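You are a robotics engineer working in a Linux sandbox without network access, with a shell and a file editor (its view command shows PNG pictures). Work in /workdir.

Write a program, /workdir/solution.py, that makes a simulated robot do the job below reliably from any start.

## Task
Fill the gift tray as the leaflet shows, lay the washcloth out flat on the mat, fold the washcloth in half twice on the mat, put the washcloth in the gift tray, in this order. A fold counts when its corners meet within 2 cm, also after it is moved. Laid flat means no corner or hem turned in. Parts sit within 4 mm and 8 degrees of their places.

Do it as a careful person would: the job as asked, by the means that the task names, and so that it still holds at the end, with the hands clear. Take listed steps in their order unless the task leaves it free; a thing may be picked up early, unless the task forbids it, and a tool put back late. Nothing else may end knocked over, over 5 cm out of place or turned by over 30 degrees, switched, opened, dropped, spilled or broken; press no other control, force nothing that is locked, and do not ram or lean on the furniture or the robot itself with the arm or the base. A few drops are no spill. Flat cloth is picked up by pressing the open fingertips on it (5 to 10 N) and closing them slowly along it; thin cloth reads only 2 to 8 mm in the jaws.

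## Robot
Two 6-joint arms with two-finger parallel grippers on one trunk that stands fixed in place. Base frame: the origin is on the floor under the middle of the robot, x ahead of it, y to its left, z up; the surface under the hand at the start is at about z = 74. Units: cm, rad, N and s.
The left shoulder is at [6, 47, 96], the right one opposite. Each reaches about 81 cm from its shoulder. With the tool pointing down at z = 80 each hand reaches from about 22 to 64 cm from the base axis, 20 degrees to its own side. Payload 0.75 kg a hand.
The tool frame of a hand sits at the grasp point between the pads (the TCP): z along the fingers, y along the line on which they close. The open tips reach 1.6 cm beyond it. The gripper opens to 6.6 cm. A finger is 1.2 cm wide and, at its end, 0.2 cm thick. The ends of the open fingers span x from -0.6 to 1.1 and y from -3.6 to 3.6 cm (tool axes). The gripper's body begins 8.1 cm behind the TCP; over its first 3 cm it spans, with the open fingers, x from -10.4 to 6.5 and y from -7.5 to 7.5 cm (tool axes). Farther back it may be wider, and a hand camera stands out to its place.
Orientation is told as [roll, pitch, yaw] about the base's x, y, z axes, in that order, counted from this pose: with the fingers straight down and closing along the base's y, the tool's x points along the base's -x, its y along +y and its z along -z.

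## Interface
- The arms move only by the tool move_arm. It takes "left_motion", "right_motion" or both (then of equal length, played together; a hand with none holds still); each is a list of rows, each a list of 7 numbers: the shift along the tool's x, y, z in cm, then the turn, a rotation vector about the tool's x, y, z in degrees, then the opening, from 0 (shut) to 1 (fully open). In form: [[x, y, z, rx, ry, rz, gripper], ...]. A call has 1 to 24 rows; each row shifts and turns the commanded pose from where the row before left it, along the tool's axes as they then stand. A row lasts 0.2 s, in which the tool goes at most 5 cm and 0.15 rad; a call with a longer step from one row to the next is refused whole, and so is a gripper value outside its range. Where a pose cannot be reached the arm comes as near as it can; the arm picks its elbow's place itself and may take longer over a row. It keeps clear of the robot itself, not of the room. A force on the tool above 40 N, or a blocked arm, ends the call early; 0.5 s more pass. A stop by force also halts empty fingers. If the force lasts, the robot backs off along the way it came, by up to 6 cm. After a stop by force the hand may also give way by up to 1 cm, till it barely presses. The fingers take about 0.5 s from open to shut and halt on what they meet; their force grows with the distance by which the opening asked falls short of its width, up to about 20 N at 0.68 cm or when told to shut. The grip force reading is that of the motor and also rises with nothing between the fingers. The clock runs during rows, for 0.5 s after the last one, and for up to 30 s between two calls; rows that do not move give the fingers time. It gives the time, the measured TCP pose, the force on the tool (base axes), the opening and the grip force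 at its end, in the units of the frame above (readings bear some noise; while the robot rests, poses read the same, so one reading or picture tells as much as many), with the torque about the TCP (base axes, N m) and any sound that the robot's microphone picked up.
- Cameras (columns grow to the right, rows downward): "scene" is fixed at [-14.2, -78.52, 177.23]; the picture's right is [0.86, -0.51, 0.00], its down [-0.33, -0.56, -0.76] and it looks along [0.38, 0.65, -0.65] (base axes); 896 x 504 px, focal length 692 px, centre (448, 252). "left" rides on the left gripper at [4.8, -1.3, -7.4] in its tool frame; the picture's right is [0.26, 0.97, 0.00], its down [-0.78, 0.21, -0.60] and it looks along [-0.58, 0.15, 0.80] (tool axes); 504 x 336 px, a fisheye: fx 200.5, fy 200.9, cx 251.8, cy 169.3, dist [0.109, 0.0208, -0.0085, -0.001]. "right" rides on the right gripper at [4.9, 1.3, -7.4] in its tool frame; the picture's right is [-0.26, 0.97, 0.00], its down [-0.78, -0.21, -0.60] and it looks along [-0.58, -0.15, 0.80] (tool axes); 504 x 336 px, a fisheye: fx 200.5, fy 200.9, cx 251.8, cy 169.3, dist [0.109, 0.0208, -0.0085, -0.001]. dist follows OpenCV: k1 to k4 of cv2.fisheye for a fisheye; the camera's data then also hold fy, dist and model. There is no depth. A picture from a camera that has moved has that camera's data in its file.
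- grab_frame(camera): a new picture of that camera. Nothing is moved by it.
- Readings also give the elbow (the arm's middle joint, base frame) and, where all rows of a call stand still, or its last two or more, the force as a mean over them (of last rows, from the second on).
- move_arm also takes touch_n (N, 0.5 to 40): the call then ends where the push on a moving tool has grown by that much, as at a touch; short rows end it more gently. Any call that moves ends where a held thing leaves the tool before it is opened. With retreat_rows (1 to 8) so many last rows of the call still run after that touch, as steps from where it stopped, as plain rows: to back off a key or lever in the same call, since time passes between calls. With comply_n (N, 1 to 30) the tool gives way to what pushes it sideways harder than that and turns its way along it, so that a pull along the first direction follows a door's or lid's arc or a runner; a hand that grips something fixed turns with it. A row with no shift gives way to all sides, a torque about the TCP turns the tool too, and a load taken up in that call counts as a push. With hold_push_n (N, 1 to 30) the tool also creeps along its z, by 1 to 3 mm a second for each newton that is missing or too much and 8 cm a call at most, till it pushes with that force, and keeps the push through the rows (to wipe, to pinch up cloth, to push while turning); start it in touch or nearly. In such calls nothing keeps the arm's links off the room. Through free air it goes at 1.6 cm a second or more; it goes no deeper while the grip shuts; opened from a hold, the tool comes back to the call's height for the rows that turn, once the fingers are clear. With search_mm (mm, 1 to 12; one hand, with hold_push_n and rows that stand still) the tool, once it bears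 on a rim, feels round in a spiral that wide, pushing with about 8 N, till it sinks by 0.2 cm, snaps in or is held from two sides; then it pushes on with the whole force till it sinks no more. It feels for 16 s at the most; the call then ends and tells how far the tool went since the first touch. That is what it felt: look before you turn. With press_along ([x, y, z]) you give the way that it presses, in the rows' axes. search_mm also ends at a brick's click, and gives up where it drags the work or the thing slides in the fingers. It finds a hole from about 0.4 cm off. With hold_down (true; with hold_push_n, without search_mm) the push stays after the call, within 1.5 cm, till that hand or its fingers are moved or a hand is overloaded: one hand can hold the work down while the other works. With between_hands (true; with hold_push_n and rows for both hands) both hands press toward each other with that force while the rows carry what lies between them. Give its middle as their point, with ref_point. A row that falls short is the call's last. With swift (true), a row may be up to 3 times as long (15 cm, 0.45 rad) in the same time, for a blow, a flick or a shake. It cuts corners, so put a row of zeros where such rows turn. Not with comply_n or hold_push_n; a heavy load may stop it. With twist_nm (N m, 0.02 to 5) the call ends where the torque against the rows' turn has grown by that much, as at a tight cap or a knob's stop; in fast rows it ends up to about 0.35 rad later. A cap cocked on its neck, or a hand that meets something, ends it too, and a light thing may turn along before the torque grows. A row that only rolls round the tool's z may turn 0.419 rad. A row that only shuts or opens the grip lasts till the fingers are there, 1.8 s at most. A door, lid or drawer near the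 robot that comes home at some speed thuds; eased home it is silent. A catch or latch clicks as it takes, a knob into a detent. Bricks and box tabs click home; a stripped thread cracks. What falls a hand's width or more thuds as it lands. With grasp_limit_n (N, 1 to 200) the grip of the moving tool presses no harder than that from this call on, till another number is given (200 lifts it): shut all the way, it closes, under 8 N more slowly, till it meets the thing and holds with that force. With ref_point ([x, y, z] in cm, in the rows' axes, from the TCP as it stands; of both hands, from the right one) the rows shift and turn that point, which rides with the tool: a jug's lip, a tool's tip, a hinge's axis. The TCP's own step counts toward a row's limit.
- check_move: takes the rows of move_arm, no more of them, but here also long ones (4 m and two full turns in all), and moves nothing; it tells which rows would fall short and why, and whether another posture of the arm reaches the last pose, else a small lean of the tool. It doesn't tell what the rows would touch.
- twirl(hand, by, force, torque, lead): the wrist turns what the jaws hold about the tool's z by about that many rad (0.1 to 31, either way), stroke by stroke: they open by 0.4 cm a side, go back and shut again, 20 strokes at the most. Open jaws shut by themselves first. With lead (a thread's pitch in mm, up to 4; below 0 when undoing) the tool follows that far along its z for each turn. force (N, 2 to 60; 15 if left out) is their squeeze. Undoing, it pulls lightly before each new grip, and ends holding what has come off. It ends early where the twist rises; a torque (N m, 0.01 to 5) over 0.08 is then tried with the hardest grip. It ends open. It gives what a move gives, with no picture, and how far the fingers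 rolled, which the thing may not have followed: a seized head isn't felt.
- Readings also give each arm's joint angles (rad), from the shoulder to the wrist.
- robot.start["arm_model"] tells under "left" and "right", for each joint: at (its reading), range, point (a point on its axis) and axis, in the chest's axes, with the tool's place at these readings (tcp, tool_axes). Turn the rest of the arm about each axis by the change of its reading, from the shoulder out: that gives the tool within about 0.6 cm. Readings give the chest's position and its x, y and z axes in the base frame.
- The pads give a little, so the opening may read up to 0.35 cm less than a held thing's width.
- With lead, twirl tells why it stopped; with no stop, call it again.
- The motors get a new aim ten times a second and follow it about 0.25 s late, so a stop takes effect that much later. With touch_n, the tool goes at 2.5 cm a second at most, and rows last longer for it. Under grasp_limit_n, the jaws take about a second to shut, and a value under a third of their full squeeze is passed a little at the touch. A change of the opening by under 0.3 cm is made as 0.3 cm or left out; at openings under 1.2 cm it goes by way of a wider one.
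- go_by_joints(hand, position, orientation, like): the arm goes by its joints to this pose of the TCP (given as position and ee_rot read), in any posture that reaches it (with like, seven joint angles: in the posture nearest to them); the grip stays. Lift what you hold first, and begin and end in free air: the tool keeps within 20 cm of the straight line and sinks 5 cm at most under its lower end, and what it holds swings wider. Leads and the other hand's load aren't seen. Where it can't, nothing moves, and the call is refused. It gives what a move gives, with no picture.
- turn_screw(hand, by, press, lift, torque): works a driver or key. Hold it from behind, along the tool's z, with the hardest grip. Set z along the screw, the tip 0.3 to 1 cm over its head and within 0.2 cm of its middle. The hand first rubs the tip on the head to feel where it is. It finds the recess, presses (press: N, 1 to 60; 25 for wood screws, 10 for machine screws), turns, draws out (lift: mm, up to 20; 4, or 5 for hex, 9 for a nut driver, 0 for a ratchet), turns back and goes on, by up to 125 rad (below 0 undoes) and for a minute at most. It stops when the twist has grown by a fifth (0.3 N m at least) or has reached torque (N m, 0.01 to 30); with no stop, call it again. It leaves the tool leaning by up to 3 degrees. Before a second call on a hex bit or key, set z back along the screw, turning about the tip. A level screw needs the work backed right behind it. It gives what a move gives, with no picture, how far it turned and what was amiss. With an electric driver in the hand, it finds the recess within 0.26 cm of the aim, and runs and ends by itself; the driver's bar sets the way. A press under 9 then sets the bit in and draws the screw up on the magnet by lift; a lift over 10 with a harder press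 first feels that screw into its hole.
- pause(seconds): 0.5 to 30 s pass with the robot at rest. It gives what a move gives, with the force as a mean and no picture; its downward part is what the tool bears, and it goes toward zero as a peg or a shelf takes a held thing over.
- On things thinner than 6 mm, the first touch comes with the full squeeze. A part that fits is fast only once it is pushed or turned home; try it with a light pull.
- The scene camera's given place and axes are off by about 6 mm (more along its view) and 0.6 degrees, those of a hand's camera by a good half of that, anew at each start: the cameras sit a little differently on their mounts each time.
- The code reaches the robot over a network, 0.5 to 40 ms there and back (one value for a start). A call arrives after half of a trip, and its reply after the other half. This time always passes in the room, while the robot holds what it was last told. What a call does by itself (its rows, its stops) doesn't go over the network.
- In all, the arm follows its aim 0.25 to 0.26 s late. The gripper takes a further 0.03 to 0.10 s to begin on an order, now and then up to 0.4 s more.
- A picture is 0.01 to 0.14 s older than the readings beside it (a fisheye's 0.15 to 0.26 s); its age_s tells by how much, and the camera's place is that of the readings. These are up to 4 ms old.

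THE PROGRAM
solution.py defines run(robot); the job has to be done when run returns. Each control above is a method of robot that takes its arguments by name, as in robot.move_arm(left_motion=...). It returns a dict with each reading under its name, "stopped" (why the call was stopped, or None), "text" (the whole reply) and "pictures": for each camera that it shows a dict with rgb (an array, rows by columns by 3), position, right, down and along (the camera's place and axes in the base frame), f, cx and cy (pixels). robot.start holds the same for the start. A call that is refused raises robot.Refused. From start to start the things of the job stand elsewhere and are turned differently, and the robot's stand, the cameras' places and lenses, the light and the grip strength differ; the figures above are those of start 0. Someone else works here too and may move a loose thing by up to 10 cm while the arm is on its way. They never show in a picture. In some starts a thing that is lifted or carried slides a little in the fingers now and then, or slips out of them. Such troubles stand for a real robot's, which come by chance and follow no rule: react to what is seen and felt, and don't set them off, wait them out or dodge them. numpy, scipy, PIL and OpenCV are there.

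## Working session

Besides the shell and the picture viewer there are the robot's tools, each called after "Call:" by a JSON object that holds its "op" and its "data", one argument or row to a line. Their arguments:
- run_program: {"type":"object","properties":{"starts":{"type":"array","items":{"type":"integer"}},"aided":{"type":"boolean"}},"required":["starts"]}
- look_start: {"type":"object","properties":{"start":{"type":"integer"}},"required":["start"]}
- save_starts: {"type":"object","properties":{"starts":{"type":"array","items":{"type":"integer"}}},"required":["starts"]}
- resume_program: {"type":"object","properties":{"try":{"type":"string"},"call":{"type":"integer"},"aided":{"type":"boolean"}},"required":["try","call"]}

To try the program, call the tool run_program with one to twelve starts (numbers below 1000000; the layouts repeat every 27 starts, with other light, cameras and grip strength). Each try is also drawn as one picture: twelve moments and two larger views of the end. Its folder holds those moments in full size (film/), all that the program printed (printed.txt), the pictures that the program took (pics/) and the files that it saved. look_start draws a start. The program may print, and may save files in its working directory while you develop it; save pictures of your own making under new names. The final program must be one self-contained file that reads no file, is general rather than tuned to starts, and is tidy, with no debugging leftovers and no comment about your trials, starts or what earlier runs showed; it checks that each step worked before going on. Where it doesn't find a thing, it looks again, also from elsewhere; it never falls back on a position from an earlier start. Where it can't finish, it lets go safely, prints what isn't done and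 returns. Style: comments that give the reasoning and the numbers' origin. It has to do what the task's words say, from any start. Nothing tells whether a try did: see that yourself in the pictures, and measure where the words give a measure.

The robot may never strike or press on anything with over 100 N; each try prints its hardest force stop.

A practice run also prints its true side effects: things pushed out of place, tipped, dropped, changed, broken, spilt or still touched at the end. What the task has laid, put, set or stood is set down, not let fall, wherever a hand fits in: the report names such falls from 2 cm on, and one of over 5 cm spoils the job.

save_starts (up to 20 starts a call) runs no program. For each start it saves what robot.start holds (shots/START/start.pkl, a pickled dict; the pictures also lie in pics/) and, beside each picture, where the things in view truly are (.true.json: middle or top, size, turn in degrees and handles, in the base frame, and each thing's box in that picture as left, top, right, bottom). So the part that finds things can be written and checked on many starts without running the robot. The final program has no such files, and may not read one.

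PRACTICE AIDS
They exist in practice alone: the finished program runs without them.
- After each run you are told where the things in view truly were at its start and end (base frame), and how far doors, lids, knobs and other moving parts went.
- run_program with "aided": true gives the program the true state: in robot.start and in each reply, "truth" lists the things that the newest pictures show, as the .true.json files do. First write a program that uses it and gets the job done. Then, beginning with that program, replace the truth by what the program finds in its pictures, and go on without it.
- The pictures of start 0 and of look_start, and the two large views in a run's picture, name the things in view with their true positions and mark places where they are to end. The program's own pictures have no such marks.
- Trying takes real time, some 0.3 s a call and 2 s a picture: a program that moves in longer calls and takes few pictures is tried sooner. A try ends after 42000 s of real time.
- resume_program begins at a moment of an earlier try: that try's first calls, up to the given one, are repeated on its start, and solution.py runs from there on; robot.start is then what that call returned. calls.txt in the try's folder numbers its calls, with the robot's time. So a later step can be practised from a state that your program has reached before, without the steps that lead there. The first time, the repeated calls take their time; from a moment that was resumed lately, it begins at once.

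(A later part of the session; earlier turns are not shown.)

```bash
cd /workdir; ls; ls src dev runs; cat src/a_core.py
```

```text
dev
pics
runs
shots
solution.py
src
start0
dev:
cal1.py
cal2.pkl
cal2.py
cal3.py
e2.py
explib.py
fing.py
geo.py
lay.py
m0.png
m12.png
m18.png
m24.png
m6.png
meas.py
mont.py
sheet.py
t_mat.py
truth.py
v.png

runs:
003_start0
004_start15
004_start16
004_start2

src:
a_core.py
b_view.py
import itertools
import time

import cv2
import numpy as np
from scipy.optimize import least_squares

TABLE = 74.0      # height of the table top; all heights are calibrated to it
TIP = 1.6         # the fingertips reach this far beyond the TCP
FULL_OPEN = 6.6   # widest opening of the jaws
UP = np.array([0.0, 0.0, 1.0])
DOWN_AXES = np.diag([-1.0, 1.0, -1.0])   # tool axes at roll = pitch = yaw = 0


class Trouble(Exception):
    """A step did not work; the text says which."""


# ---------------------------------------------------------------------------
# Poses (4 x 4 matrices, cm; angles named yaw or tilt are in degrees)
# ---------------------------------------------------------------------------

def rot(vector):
    return cv2.Rodrigues(np.array(vector, float))[0]


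def rotvec(R):
    axis = np.array([R[2, 1] - R[1, 2], R[0, 2] - R[2, 0], R[1, 0] - R[0, 1]]) / 2
    sin, cos = np.linalg.norm(axis), (np.trace(R) - 1) / 2
    if cos < -0.9:
        return cv2.Rodrigues(np.ascontiguousarray(R))[0].ravel()
    return axis * (np.arctan2(sin, cos) / sin if sin > 1e-12 else 1.0)


def pose(position=(0, 0, 0), R=None):
    M = np.eye(4)
    M[:3, 3] = position
    if R is not None:
        M[:3, :3] = R
    return M


def spin(yaw):
    return rot(UP * np.radians(yaw))


def upright(x, y, z, yaw):
    return pose((x, y, z), spin(yaw))


def yaw_of(M):
    return bearing(M[:2, 0])


def bearing(v):
    return np.degrees(np.arctan2(v[1], v[0]))


def heading(yaw):
    return spin(yaw)[:, 0]


def wrap(angle, period=360.0):
    return (angle + period / 2) % period - period / 2


def unit(v):
    return v / np.maximum(np.linalg.norm(v, axis=-1, keepdims=True), 1e-9)


def norm(v):
    return np.linalg.norm(v, axis=-1)


def inv(M):
    return pose(-M[:3, :3].T @ M[:3, 3], M[:3, :3].T)


def apply(M, points):
    return np.asarray(points, float) @ M[:3, :3].T + M[:3, 3]


def from_six(v):
    return pose(v[:3], rot(v[3:]))


def to_six(M):
    return np.r_[M[:3, 3], rotvec(M[:3, :3])]


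def shifted(M, by):
    return pose(M[:3, 3] + by, M[:3, :3])


def raised(M, height):
    return shifted(M, UP * height)


def orthonormal(R):
    u, _, vt = np.linalg.svd(R)
    return u @ vt


def camera_pose(picture):
    axes = np.c_[picture["right"], picture["down"], picture["along"]]
    return pose(picture["position"], orthonormal(axes))


# ---------------------------------------------------------------------------
# Arms
# ---------------------------------------------------------------------------

JOINTS = [0, 1, 3, 4, 5, 6]   # the third of the seven readings is a dummy
HAND_LENGTH = 20.0            # wrist centre to TCP, from the arm model
WRIST_REACH = 59.3            # upper arm 30.6 + forearm 30, less a bend of the elbow
# Friction leaves a sliding joint this far behind its aim (rad, measured by
# creeping each joint both ways). They are first values; each arm refines them.
JOINT_LAG = np.array([0.007, 0.014, 0.016, 0.012, 0.007, 0.012])


class Arm:
    """Kinematics and state of one arm.

    The readings come from the motors and are off by constant joint offsets.
    `nominal` maps joints to the pose that the robot reports and is commanded
    in; `true` maps them to where the hand really is, once calibrated.
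    """

    def __init__(self, name, start):
        model = start["arm_model"][name]
        chest = np.array(start["chest position"])
        self.name = name
        self.side = 1 if name == "left" else -1
        self.rest = np.array(model["at"])[JOINTS]
        self.range = np.array(model["range"])[JOINTS]
        self.points = np.array(model["point"])[JOINTS] + chest
        self.axes = unit(np.array(model["axis"])[JOINTS])
        self.home = pose(model["tcp"] + chest, orthonormal(np.array(model["tool_axes"]).T))
        self.shoulder = self.points[1]
        self.errors = np.zeros(18)   # joint offsets, camera mount, arm base
        self.lag = {1: -JOINT_LAG.copy(), -1: JOINT_LAG.copy()}
        self.opening = 1.0
        self.read(start)
        self.aim = self.q.copy()
        self.lost_aim = True
        self.mounts = [to_six(inv(self.nominal(self.q)) @ camera_pose(start["pictures"][name]))]

    def read(self, reply):
        roll, pitch, yaw = reply[self.name + "_ee_rot"]
        R = rot([0, 0, yaw]) @ rot([0, pitch, 0]) @ rot([roll, 0, 0]) @ DOWN_AXES
        # The pose is told to 0.1 mm, the joints only to 1 mrad: refine them.
        joints = np.array(reply[self.name + "_joint angles"])[JOINTS]
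        self.q = self.invert(pose(reply[self.name + "_position"], R), joints)
        self.force = np.array(reply[self.name + "_contact_force"])
        self.width = reply[self.name + "_gripper_width"]
        self.squeeze = reply[self.name + "_gripper_force"]

    def chain(self, q):
        """Tool pose and its Jacobian by the product of the joints' turns."""
        M, axes, points = np.eye(4), [], []
        for axis, point, angle in zip(self.axes, self.points, q - self.rest):
            axes.append(M[:3, :3] @ axis)
            points.append(apply(M, point))
            R = rot(axis * angle)
            M = M @ pose(point - R @ point, R)
        M = M @ self.home
        return M, np.vstack([np.cross(axes, M[:3, 3] - np.array(points)).T, np.array(axes).T])

    def nominal(self, q):
        return self.chain(q)[0]

    def invert(self, target, q):
        """Damped Newton steps from q to the joints of a nominal pose."""
        scale = np.r_[1, 1, 1, [HAND_LENGTH] * 3]
        for _ in range(40):
            M, J = self.chain(q)
            miss = scale * np.r_[target[:3, 3] - M[:3, 3], rotvec(target[:3, :3] @ M[:3, :3].T)]
            if np.abs(miss).max() < 1e-3:
                break
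            J = J * scale[:, None]
            step = np.linalg.solve(J.T @ J + 0.05 * np.eye(6), J.T @ miss)
            q = q + step / max(1.0, np.abs(step).max() / 0.4)
        return q

    def base(self, errors):
        return pose(self.shoulder) @ from_six(errors[12:]) @ pose(-self.shoulder)

    def true(self, q, errors=None):
        errors = self.errors if errors is None else errors
        return self.base(errors) @ self.nominal(q + errors[:6])

    def mount(self, errors=None):
        """True pose of the camera in the tool frame."""
        errors = self.errors if errors is None else errors
        return from_six(errors[6:12]) @ self.told_mount()

    def told_mount(self):
        return from_six(np.mean(self.mounts, axis=0))

    @property
    def tool(self):
        return self.true(self.q)

    def solve(self, target, reach=WRIST_REACH):
        """Joints (elbow up, wrist unflipped) for a true pose, or None."""
        target = inv(self.base(self.errors)) @ target
        wrist = target[:3, 3] - HAND_LENGTH * target[:3, 2] - self.shoulder
        if norm(wrist) > reach:
            return None
        azimuth = np.radians(bearing(wrist))
        q = np.array([azimuth * self.axes[0, 2], 0.3, 1.4, 0.0, 1.2, 0.0])
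        sideways = self.nominal(q)[:3, :2].T @ target[:3, 0]
        q[5] = np.arctan2(sideways[1], sideways[0]) * np.sign(self.axes[5] @ self.home[:3, 2])
        q = self.invert(target, q)
        if norm(to_six(inv(self.nominal(q)) @ target)) > 0.02:
            return None
        q = q - self.errors[:6]
        q[5] = wrap(q[5], 2 * np.pi)
        inside = (q > self.range[:, 0] + 0.05) & (q < self.range[:, 1] - 0.05)
        # A nearly straight wrist would make the forearm spin: keep it bent.
        return q if inside.all() and q[4] > 0.25 and abs(q[3]) < 1.4 else None

    def azimuth(self, point):
        return bearing(np.asarray(point)[:2] - self.shoulder[:2])

    def hand(self, point, yaw, tilt=0.0):
        """Tool pose at a point: fingers down, the camera looking along yaw,
        then leaned by tilt so that the fingers point away from the shoulder."""
        lean = rot(np.radians(tilt) * heading(self.azimuth(point) - 90))
        return pose(point, lean @ spin(yaw) @ DOWN_AXES)

    def least_tilt(self, point, reach=WRIST_REACH - 2):
        """The smallest lean with which the hand gets to a point."""
        for tilt in range(0, 90, 2):
            if norm(point - HAND_LENGTH * self.hand(point, 0, tilt)[:3, 2] - self.shoulder) < reach:
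                return tilt
        return 90

    def reaching(self, point, yaw, tilt=0.0):
        point = np.array(point, float)
        return self.hand(point, yaw, max(tilt, self.least_tilt(point)))

    def aim_for(self, q, q_from):
        """The aim that friction turns into the joints q, and the joints' ways."""
        ways = np.where(np.abs(q - q_from) > 0.0012, np.sign(q - q_from), 0)
        return q - np.select([ways > 0, ways < 0], [self.lag[1], self.lag[-1]], q_from - self.aim), ways


def eased(count):
    """Shares of a path after each of so many rows, slower at both ends."""
    middle = np.arange(count) + 0.5
    steps = np.minimum(1.0, np.minimum(middle, count - middle) / 1.5)
    return np.cumsum(steps) / steps.sum()


class Body:
    """Both arms: motion, grip and pictures."""

    def __init__(self, robot):
        self.robot = robot
        self.left, self.right = self.arms = [Arm(name, robot.start) for name in ("left", "right")]
        self.moved = False
        self.table_colour = {}

    def call(self, control, **arguments):
        try:
            reply = getattr(self.robot, control)(**arguments)
        except self.robot.Refused as refusal:
            raise Trouble(f"{control} was refused: {refusal}") from None
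        for arm in self.arms:
            arm.read(reply)
        self.moved = control != "pause"
        return reply

    def pause(self, seconds=0.5):
        self.call("pause", seconds=seconds)

    def resync(self, arm):
        """Rows are relative to an aim that is unknown at first and after a stop;
        go_by_joints sets it anew. The hand has to be in free air."""
        M = arm.nominal(arm.q)
        R = M[:3, :3] @ DOWN_AXES
        angles = [np.arctan2(R[2, 1], R[2, 2]), -np.arcsin(R[2, 0]), np.arctan2(R[1, 0], R[0, 0])]
        aim = arm.q.copy()
        self.call("go_by_joints", hand=arm.name, position=M[:3, 3].tolist(),
                  orientation=[float(a) for a in angles], like=np.insert(aim, 2, 0).tolist())
        arm.aim, arm.lost_aim = aim, False

    @staticmethod
    def line(arm, start, end, count):
        """Rows for a straight way of the TCP. The orientation follows the
        joints, so that the wrist turns the way that its range allows."""
        first, last = arm.nominal(start), arm.nominal(end)
        rows, before = [], first
        for share in eased(count):
            M = arm.nominal(start + share * (end - start))
            M[:3, 3] = first[:3, 3] + share * (last[:3, 3] - first[:3, 3])
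            rows.append(to_six(inv(before) @ M))
            before = M
        return np.array(rows)

    def play(self, aims, speed=20.0, openings=None, **options):
        """Runs the arms together through their lists of aims; False if stopped."""
        rows = {arm: [] for arm in aims}
        for leg in range(len(next(iter(aims.values())))):
            for count in itertools.count(1):
                lines = [self.line(arm, ([arm.aim] + way)[leg], way[leg], count) for arm, way in aims.items()]
                steps = np.vstack(lines)
                # A row lasts 0.2 s and may turn by 0.15 rad.
                if norm(steps[:, :3]).max() <= speed * 0.2 and norm(steps[:, 3:]).max() <= 0.145:
                    break
            for arm, steps in zip(aims, lines):
                rows[arm].extend(steps)
        for arm, way in aims.items():
            if openings and arm in openings:
                arm.opening = float(np.clip(openings[arm] / FULL_OPEN, 0, 1))
            rows[arm] = [[*map(float, row[:3]), *map(float, np.degrees(row[3:])), arm.opening]
                         for row in rows[arm]]
            arm.aim = way[-1]
        for first in range(0, len(rows[arm]), 24):
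            motions = {arm.name + "_motion": rows[arm][first:first + 24] for arm in aims}
            if self.call("move_arm", **motions, **options)["stopped"]:
                for arm in aims:
                    arm.aim, arm.lost_aim = arm.q.copy(), True
                return False
        return True

    def move_both(self, paths, speed=20.0, openings=None, **options):
        """Moves hands through lists of true poses; False if stopped on the way."""
        aims = {}
        for arm, path in paths.items():
            joints = [arm.solve(M) for M in path]
            if any(q is None for q in joints):
                raise Trouble(f"the {arm.name} hand cannot reach {path[-1][:3, 3].round()}")
            aims[arm] = [arm.aim_for(q, before)[0] for q, before in zip(joints, [arm.q] + joints)]
        return self.play(aims, speed, openings, **options)

    def move(self, arm, *path, speed=20.0, opening=None, **options):
        return self.move_both({arm: path}, speed, None if opening is None else {arm: opening}, **options)

    def creep(self, arm, target, point=(0, 0, 0), within=0.08, tries=4):
        """Brings a point of the tool exactly to where the target pose has it,
        in free air. Each step shows how far the joints trail their aims, and
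        the next one allows for that."""
        goal = arm.solve(target, WRIST_REACH + 0.7)
        if goal is None:
            raise Trouble(f"the {arm.name} hand cannot reach {target[:3, 3].round()}")
        for _ in range(tries):
            miss = apply(arm.tool, point) - apply(target, point)
            if norm(miss * (1, 1, 0.5)) < within:
                return True
            aim, ways = arm.aim_for(goal, arm.q)
            if not self.play({arm: [aim]}, speed=5.0):
                return False
            for way in (1, -1):
                seen = np.clip(arm.q - aim, -0.05, 0.05)
                arm.lag[way] = np.where(ways == way, seen, arm.lag[way])
        return norm((apply(arm.tool, point) - apply(target, point)) * (1, 1, 0.5)) < within

    def grip(self, arms, opening, limit=200):
        """Sets the jaws of one or two hands; the second row lets them settle."""
        arms = arms if isinstance(arms, (list, tuple)) else [arms]
        for arm in arms:
            arm.opening = float(np.clip(opening / FULL_OPEN, 0, 1))
        motions = {arm.name + "_motion": [[0.0] * 6 + [arm.opening]] * 2 for arm in arms}
        self.call("move_arm", **motions, grasp_limit_n=limit)

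    def look(self, arm):
        """A picture from a hand, with the calibrated pose of its camera."""
        if self.moved:
            self.pause()   # pictures are 0.26 s old, and the arm trails by as much
        picture = self.robot.grab_frame(camera=arm.name)["pictures"][arm.name]
        told = camera_pose(picture)
        if len(arm.mounts) < 6:
            arm.mounts.append(to_six(inv(arm.nominal(arm.q)) @ told))
        arm.q = arm.invert(told @ inv(arm.told_mount()), arm.q)
        view = View(picture, arm.tool @ arm.mount(), arm)
        if arm.name not in self.table_colour:
            self.table_colour[arm.name] = view.find_table_colour()
        view.balance(self.table_colour[arm.name])
        return view
```

```bash
cd /workdir; cat src/b_view.py; cat dev/t_mat.py; cat dev/sheet.py; cat dev/mont.py; cat dev/truth.py
```

```text
# ---------------------------------------------------------------------------
# Pictures
# ---------------------------------------------------------------------------

def finger_solids(width, margin=0.0):
    """Convex hulls of both fingers in the tool frame, as half spaces
    (normal, offset): a taper and the knuckle, fitted to their outlines."""
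    solids = []
    for side in (1, -1):
        gap = width / 2
        taper = [[0, -side, 0, -gap], [0, 0, 1, TIP], [1, 0, 0.11, 1.4], [-1, 0, 0.13, 0.65],
                 [0, side, 0.38, gap + 0.86], [0, 0, -1, 7]]
        knuckle = [[0, -side, 0, -gap - 0.5], [0, side, 0, gap + 3.9], [0, 0, 1, -3.0],
                   [1, 0, -0.28, 2.97], [-1, 0, 0, 2.2], [0, 0, -1, 9]]
        solids += [np.array(solid, float) + [0, 0, 0, margin] for solid in (taper, knuckle)]
    return solids


def entry(origin, directions, solid):
    """How far rays go till they enter a convex solid (inf where they miss it)."""
    rate = directions @ solid[:, :3].T
    t = (solid[:, 3] - solid[:, :3] @ origin) / np.where(np.abs(rate) < 1e-9, 1e-9, rate)
    near, far = np.where(rate < 0, t, 0).max(-1), np.where(rate >= 0, t, np.inf).min(-1)
    return np.where(near < far, near, np.inf)


def sample(image, pixels):
    """Bilinear values at an array of (column, row); zero outside the image."""
    flat = np.float32(pixels).reshape(-1, 2)
    padded = np.pad(flat, ((0, -len(flat) % 1024 + 1024), (0, 0))).reshape(-1, 1024, 2)
    values = cv2.remap(np.float32(image), padded, None, cv2.INTER_LINEAR)
    return values.reshape(-1, *image.shape[2:])[:len(flat)].reshape(pixels.shape[:-1] + image.shape[2:])


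def disc(radius):
    return cv2.getStructuringElement(cv2.MORPH_ELLIPSE, (2 * radius + 1,) * 2)


class View:
    """One picture of a hand's fisheye camera and where it was taken from."""

    def __init__(self, picture, camera, arm):
        self.rgb = np.float32(picture["rgb"])
        self.focal = np.array([picture["f"], picture["fy"]])
        self.centre = np.array([picture["cx"], picture["cy"]])
        self.bend = np.r_[picture["dist"][::-1], 1.0]
        self.camera, self.arm, self.q, self.tool = camera, arm, arm.q.copy(), arm.tool
        rows, columns = self.rgb.shape[:2]
        self.pixels = np.stack(np.meshgrid(np.arange(columns), np.arange(rows)), -1)
        # Usable pixels: inside the lens circle, above the gripper's rail (which
        # crosses the lowest 45 rows) and clear of the fingers.
        coarse = self.pixels[::2, ::2]
        mount = arm.mount()
        directions = self.own_rays(coarse) @ mount[:3, :3].T
        fingers = np.any([np.isfinite(entry(mount[:3, 3], directions, solid))
                          for solid in finger_solids(arm.width, 0.08)], axis=0)
        self.fingers = cv2.resize(np.uint8(fingers), (columns, rows), interpolation=cv2.INTER_NEAREST) > 0
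        self.lens = (norm(self.pixels - self.centre) < 245) & (self.pixels[..., 1] < rows - 45)
        self.clear = self.lens & ~self.fingers

    @property
    def eye(self):
        return self.camera[:3, 3]

    def own_rays(self, pixels):
        flat = (np.asarray(pixels, float) - self.centre) / self.focal
        bent = angle = np.maximum(norm(flat), 1e-9)
        for _ in range(10):
            angle = bent / np.polyval(self.bend, np.minimum(angle, 1.4) ** 2)
        return np.concatenate([flat * (np.sin(angle) / bent)[..., None], np.cos(angle)[..., None]], -1)

    def rays(self, pixels):
        return self.own_rays(pixels) @ self.camera[:3, :3].T

    def project(self, points):
        local = apply(inv(self.camera), points)
        off_axis = np.maximum(norm(local[..., :2]), 1e-9)
        angle = np.arctan2(off_axis, local[..., 2])
        bent = angle * np.polyval(self.bend, np.minimum(angle, 1.4) ** 2)
        return self.centre + self.focal * local[..., :2] * (bent / off_axis)[..., None]

    def on_level(self, pixels, z):
        """Where the pixels' rays meet the height z (far off if they never do)."""
        rays = self.rays(pixels)
        return self.eye + rays * ((z - self.eye[2]) / np.minimum(rays[..., 2], -1e-3))[..., None]

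    def at(self, image, points):
        return sample(image, self.project(points))

    def find_table_colour(self):
        """The table is the commonest bright hue within the arms' reach."""
        floor = self.on_level(self.pixels, TABLE)
        near = self.clear & (np.abs(floor[..., 0] - 42) < 22) & (np.abs(floor[..., 1]) < 60)
        colours = cv2.blur(self.rgb, (5, 5))[near] + 1
        colours = colours[colours[:, 1] > 1.04 * colours[:, 0]]
        greenness = colours[:, 1] ** 2 / (colours[:, 0] * colours[:, 2])
        return np.median(colours[greenness > np.percentile(greenness, 90) ** 0.7], axis=0)

    def balance(self, table_colour):
        """Takes out the camera's cast: logs of red/green, blue/green and green,
        each relative to the table's, so that the table is (0, 0, 0)."""
        self.smooth = cv2.GaussianBlur(self.rgb, (0, 0), 0.8)
        logs = np.log((self.smooth + 2) / (table_colour + 2))
        self.red, self.blue, self.light = logs[..., 0] - logs[..., 1], logs[..., 2] - logs[..., 1], logs[..., 1]

    def mask(self, kind):
        return COLOURS[kind](self.red, self.blue, self.light) & self.clear


# The things' colours in the units of View.balance, from pictures in all lights.
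COLOURS = {
    "table": lambda r, b, v: (r + b < 0.14) & (np.abs(r - b) < 0.16) & (v > -0.75),
    "mat": lambda r, b, v: (b > 0.12) & (b - r > 0.03) & (v < -0.2),
    "cloth": lambda r, b, v: (r > 0.45) & (b > -0.16) & (b < 0.15) & (v > -1.3),
}


# ---------------------------------------------------------------------------
# Fitting shapes to the edges in pictures
# ---------------------------------------------------------------------------

def polyline(corners, spacing=0.25, closed=True):
    """Points along a polygon, each with its tangent, clear of the corners."""
    corners = np.array(corners, float)
    ends = np.roll(corners, -1, axis=0) if closed else corners[1:]
    parts = []
    for a, b in zip(corners, ends):
        count = max(2, int(norm(b - a) / spacing))
        shares = (np.arange(count) + 0.75) / (count + 0.5)
        parts.append(np.c_[a + shares[:, None] * (b - a), np.tile(unit(b - a), (count, 1))])
    return np.vstack(parts)


def rectangle(x, y, length, width, z):
    """Corners, anticlockwise from above."""
    return np.array([[x + i * length / 2, y + j * width / 2, z] for i, j in ((-1, -1), (1, -1), (1, 1), (-1, 1))])


def find_edges(view, M, edges, image, reach, kind="step", least=3.0):
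    """Looks across model edges for the image's own. Returns the model points
    that found one, with its pixel and normal.

    kind: "step" is any change of colour, "drop" a fall from an edge's left to
    its right, "ridge" a thin bright line.
    """
    pixels = view.project(apply(M, edges[:, :3]))
    along = unit(view.project(apply(M, edges[:, :3] + 0.02 * edges[:, 3:6])) - pixels)
    across = np.c_[-along[:, 1], along[:, 0]]
    offsets = np.arange(-np.ceil(reach) - 2, np.ceil(reach) + 2.1, 0.5)
    grid = pixels[:, None] + across[:, None] * offsets[:, None]
    profile = sum(sample(image, grid + k * along[:, None]) for k in (-1, 0, 1)) / 3
    clear = sample(view.clear, grid) > 0.99
    clear = clear[:, :-8] & clear[:, 4:-4] & clear[:, 8:]
    if kind == "ridge":
        score = profile[:, 4:-4] - np.maximum(profile[:, :-8], profile[:, 8:])
    else:
        score = profile[:, 2:-6] - profile[:, 6:-2]
        score = norm(score) if kind == "step" else score
    offsets = offsets[4:-4]
    peaks = (score[:, 1:-1] >= score[:, :-2]) & (score[:, 1:-1] > score[:, 2:]) & clear[:, 1:-1]
    # A near edge counts for more than a far one of the same strength.
    ranking = np.where(peaks, score[:, 1:-1] * np.exp(-(offsets[1:-1] / reach) ** 2), 0)
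    best, rows = ranking.argmax(1) + 1, np.arange(len(edges))
    a, b, c = (score[rows, best + k] for k in (-1, 0, 1))
    found = (ranking.max(1, initial=0) > 0) & (b > least)
    offset = offsets[best] + 0.25 * (a - c) / np.minimum(a - 2 * b + c, -1e-6)
    return edges[found, :3], (pixels + across * offset[:, None])[found], across[found]


def fit_edges(sightings, M, prior, spread, scale):
    """Robust Gauss-Newton fit of the pose M to (view, offset, points, pixels,
    normals) sightings, held to a prior pose by the spreads of its six
    coordinates. Returns the pose, the misses in pixels and the information."""
    def misses(pose_):
        return np.concatenate([((view.project(apply(offset @ pose_, points)) - pixels) * normals).sum(1)
                               for view, offset, points, pixels, normals in sightings])

    stiffness = np.diag(1 / np.square(spread))
    for _ in range(4):
        miss = misses(M)
        J = np.array([(misses(M @ from_six(step)) - miss) / 1e-4 for step in np.eye(6) * 1e-4]).T
        # Neighbouring points share their errors, so each counts as good to 1 px at best.
        weights = 1 / (1 + (miss / scale) ** 2) ** 2 / max(1.0, scale) ** 2
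        information = (J.T * weights) @ J + stiffness
        M = M @ from_six(-np.linalg.solve(information, (J.T * weights) @ miss + stiffness @ to_six(inv(prior) @ M)))
    return M, misses(M), information


# ---------------------------------------------------------------------------
# The mat as a calibration target
# ---------------------------------------------------------------------------

MAT_HALF, MAT_TOP, MAT_PITCH = 19.0, TABLE + 0.2, 3.8   # 38 cm square, ruled in 9 x 9 cells
MAT_OUTLINE = polyline(rectangle(0, 0, 2 * MAT_HALF, 2 * MAT_HALF, 0), 0.5)
MAT_GRID = np.vstack([polyline(np.array([[k, -4.5, 0], [k, 4.5, 0]])[:, order] * MAT_PITCH, 0.5, False)
                      for k in np.arange(-4.5, 5) for order in ([0, 1, 2], [1, 0, 2])])


def mat_guesses(view):
    """Poses of the mat from its colour, best first. An uncalibrated camera may be
    turned by 6 degrees about any axis, so such turns are tried as well."""
    votes = np.float32(view.mask("mat")) - view.mask("table")
    xs, ys = np.arange(-10.0, 100.0), np.arange(-70.0, 60.0)
    plane = np.stack([*np.meshgrid(xs, ys, indexing="ij"), np.full((len(xs), len(ys)), MAT_TOP)], -1)
    guesses = []
    for angles in itertools.product(np.radians([-5, 0, 5]), repeat=3):
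        turn = pose(view.eye) @ pose(R=rot(angles)) @ pose(-view.eye)
        seen = view.at(votes, apply(turn, plane))
        inner, outer = (cv2.boxFilter(seen, -1, (n, n), normalize=False) for n in (38, 46))
        score = 2 * inner - outer
        i, j = np.unravel_index(score.argmax(), score.shape)
        guesses.append((score[i, j], turn @ pose((xs[i] - 0.5, ys[j] - 0.5, MAT_TOP))))
    return [M for _, M in sorted(guesses, key=lambda guess: -guess[0])]


def fit_mat(view, guess):
    """Pose of the mat by its outline and then its ruled lines; None if they don't fit."""
    mat, table = (cv2.GaussianBlur(np.float32(view.mask(kind)), (0, 0), 2) for kind in ("mat", "table"))
    border = (mat - table) * (cv2.dilate(mat, disc(4)) > 0.5) * (cv2.dilate(table, disc(4)) > 0.5)
    grey, spread, M = view.smooth.mean(2), np.r_[[3.0] * 3, [0.1] * 3], guess
    for reach in (16, 10, 6, 3):
        found = find_edges(view, M, MAT_OUTLINE, np.clip(border, -0.7, 0.7), reach, "drop", 0.45)
        M = fit_edges([(view, np.eye(4), *found)], M, guess, spread, reach / 3)[0]
    for reach in (4, 3, 2, 1.5):
        grid = MAT_GRID[view.at(cv2.dilate(mat, disc(2)), apply(M, MAT_GRID[:, :3])) > 0.5]
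        if len(grid) < 200:
            return None
        found = find_edges(view, M, grid, grey, reach, "ridge", 1.5)
        M, miss, information = fit_edges([(view, np.eye(4), *found)], M, guess, spread, reach / 4)
    # The lines repeat, so a fit that is one cell off shows only at the outline.
    rim = polyline(rectangle(0, 0, 2 * MAT_HALF - 2, 2 * MAT_HALF - 2, 0), 0.5)[:, :3]
    spills = (view.at(table, apply(M, rim)) > 0.5).sum()
    if (np.abs(miss) < 0.4).sum() < max(150, 0.4 * len(grid)) or spills > 10:
        return None
    return M, information


# How far an arm's errors may be from zero (rad and cm): the joint offsets, the
# camera's mount and the arm's base, after the figures given for the robot.
ERROR_SPREAD = np.r_[0.03, 0.02, 0.03, 0.08, 0.04, 0.04, [0.25] * 3, [0.005] * 3, [0.25] * 3, [0.006] * 3]


def adjust(arms, sightings, mat):
    """Fits both arms' errors and the mat's place to all sightings of the mat."""
    def unpack(x):
        return upright(x[0], x[1], MAT_TOP, x[2]), dict(zip(arms, x[3:].reshape(2, -1) * ERROR_SPREAD))

    def misses(x):
        place, errors = unpack(x)
        parts = [weight @ to_six(inv(arm.true(q, errors[arm]) @ arm.mount(errors[arm]) @ seen) @ place)
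                 for arm, q, seen, weight in sightings]
        return np.concatenate(parts + [x[3:], [x[2] / 5]])

    start = np.concatenate([mat[:2, 3], [yaw_of(mat)]] + [arm.errors / ERROR_SPREAD for arm in arms])
    mat, errors = unpack(least_squares(misses, start, method="lm", xtol=1e-4, ftol=1e-4).x)
    for arm in arms:
        arm.errors = errors[arm]
    return mat


def sight_mat(view, mat):
    """A sighting of the mat for `adjust`, or None."""
    for guess in itertools.chain([] if mat is None else [mat], mat_guesses(view)[:6]):
        fit = fit_mat(view, guess)
        if fit is not None:
            # Half a millimetre and a twentieth of a degree are left unexplained by the model.
            noise = np.linalg.inv(fit[1]) + np.diag(np.r_[[0.04] * 3, [0.001] * 3] ** 2)
            return view.arm, view.q, inv(view.camera) @ fit[0], np.linalg.cholesky(np.linalg.inv(noise)).T
    return None


def calibrate(body):
    """Looks at the mat from varied postures; returns its pose and the pictures."""
    for arm in body.arms:
        body.resync(arm)
    # (x, distance to the side, z, yaw toward the middle, tilt, lean sideways):
    # between them they move every joint. The hands stay 30 cm apart.
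    postures = [(30, 22, 106, 15, 15, 0), (26, 16, 91, 40, 5, 20), (42, 16, 89, 110, 30, -15),
                (44, 36, 100, 130, 0, 0), (34, 38, 102, 70, 10, -15), (30, 28, 104, 20, 20, 10)]
    sightings, views, mat = [], [], None
    for x, aside, z, yaw, tilt, lean in postures:
        middle = 0.0 if mat is None else np.clip(mat[1, 3], -12, 12)
        paths = {}
        for arm in body.arms:
            M = arm.reaching((x, middle + arm.side * aside, z), -arm.side * yaw, tilt)
            roll = rot(np.radians(arm.side * lean) * heading(arm.azimuth(M[:3, 3])))
            paths[arm] = [pose(M[:3, 3], roll @ M[:3, :3])]
        body.move_both(paths)
        for arm in body.arms:
            views.append(body.look(arm))
            sighting = sight_mat(views[-1], mat)
            if sighting is not None:
                sightings.append(sighting)
                mat = adjust(body.arms, sightings, views[-1].camera @ sighting[2] if mat is None else mat)
    if any(sum(sighting[0] is arm for sighting in sightings) < 3 for arm in body.arms):
        raise Trouble("the mat was not seen well enough to calibrate the arms")
    for view in views:
        view.tool = view.arm.true(view.q)
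        view.camera = view.tool @ view.arm.mount()
    return mat, views
import sys,pickle; sys.path.insert(0,'/workdir/dev')
exec(open('/workdir/src/a_core.py').read()+open('/workdir/src/b_view.py').read())
from mont import load; from truth import truth; from sheet import sheet
np.set_printoptions(precision=2,suppress=True,linewidth=200)
ims=[];n=0
for s in range(40):
    st=load(s)
    for h in ('left','right'):
        arm=Arm(h,st); t=time.time(); v=View(st['pictures'][h],arm.tool@arm.mount(),arm); c=v.find_table_colour(); v.balance(c)
        g=sight_mat(v,None)
        if g is None:
            im=np.uint8(v.rgb[:,:,::-1]).copy(); im[v.mask('mat')]=(255,0,0); im[v.mask('table')]//=2; ims.append(im); print(s,h,'fail',c)
        else:
            M=v.camera@g[2]; e=M[:3,3]-truth(s)['mat']['top']
            if norm(e)>5: print(s,h,e,np.degrees(rotvec(M[:3,:3])),round(time.time()-t,1))
if ims: sheet(ims[:16],4,scale=0.7)
import sys,cv2,numpy as np,os
def sheet(ims,cols,out='/workdir/dev/v.png',labels=None,scale=1.0):
    ims=[cv2.imread(i) if isinstance(i,str) else np.ascontiguousarray(i) for i in ims]
    if scale!=1: ims=[cv2.resize(i,None,fx=scale,fy=scale,interpolation=cv2.INTER_CUBIC if scale>1 else cv2.INTER_AREA) for i in ims]
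    h=max(i.shape[0] for i in ims); w=max(i.shape[1] for i in ims)
    rows=-(-len(ims)//cols); S=np.zeros((rows*h,cols*w,3),np.uint8)
    for k,i in enumerate(ims):
        y,x=k//cols*h,k%cols*w; S[y:y+i.shape[0],x:x+i.shape[1]]=i
        if labels: cv2.putText(S,str(labels[k]),(x+3,y+14),0,0.5,(0,255,255),1)
    cv2.imwrite(out,S)
if __name__=='__main__':
    cols=int(sys.argv[1]); sc=float(sys.argv[2]); f=sys.argv[3:]
    sheet(f,cols,labels=[os.path.basename(x)[:-4] for x in f],scale=sc)
import sys,pickle,numpy as np,cv2
def load(s): return pickle.load(open(f'/workdir/shots/{s}/start.pkl','rb'))
if __name__=='__main__':
    for k in range(0,27,6):
        ims=[]
        for s in range(k,k+6):
            im=load(s)['pictures']['scene']['rgb'][:,:,::-1].copy()
            cv2.putText(im,str(s),(10,490),0,1,(0,255,255),2)
            ims.append(im)
        cv2.imwrite(f'/workdir/dev/m{k}.png',np.vstack([np.hstack(ims[i:i+2]) for i in (0,2,4)]))
import json
def truth(s):
    d={}
    for c in ('left','right','scene'):
        for a in json.load(open(f'/workdir/shots/{s%27}/pics/000_{c}.true.json'))['things']:
            d[a['name']+('_goal' if 'top' in a and a['name']=='gift tray' else '')]=a
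    if 'mat' not in d: d['mat']={'top':[49.4,9,74.2],'guess':1}
    return d
```

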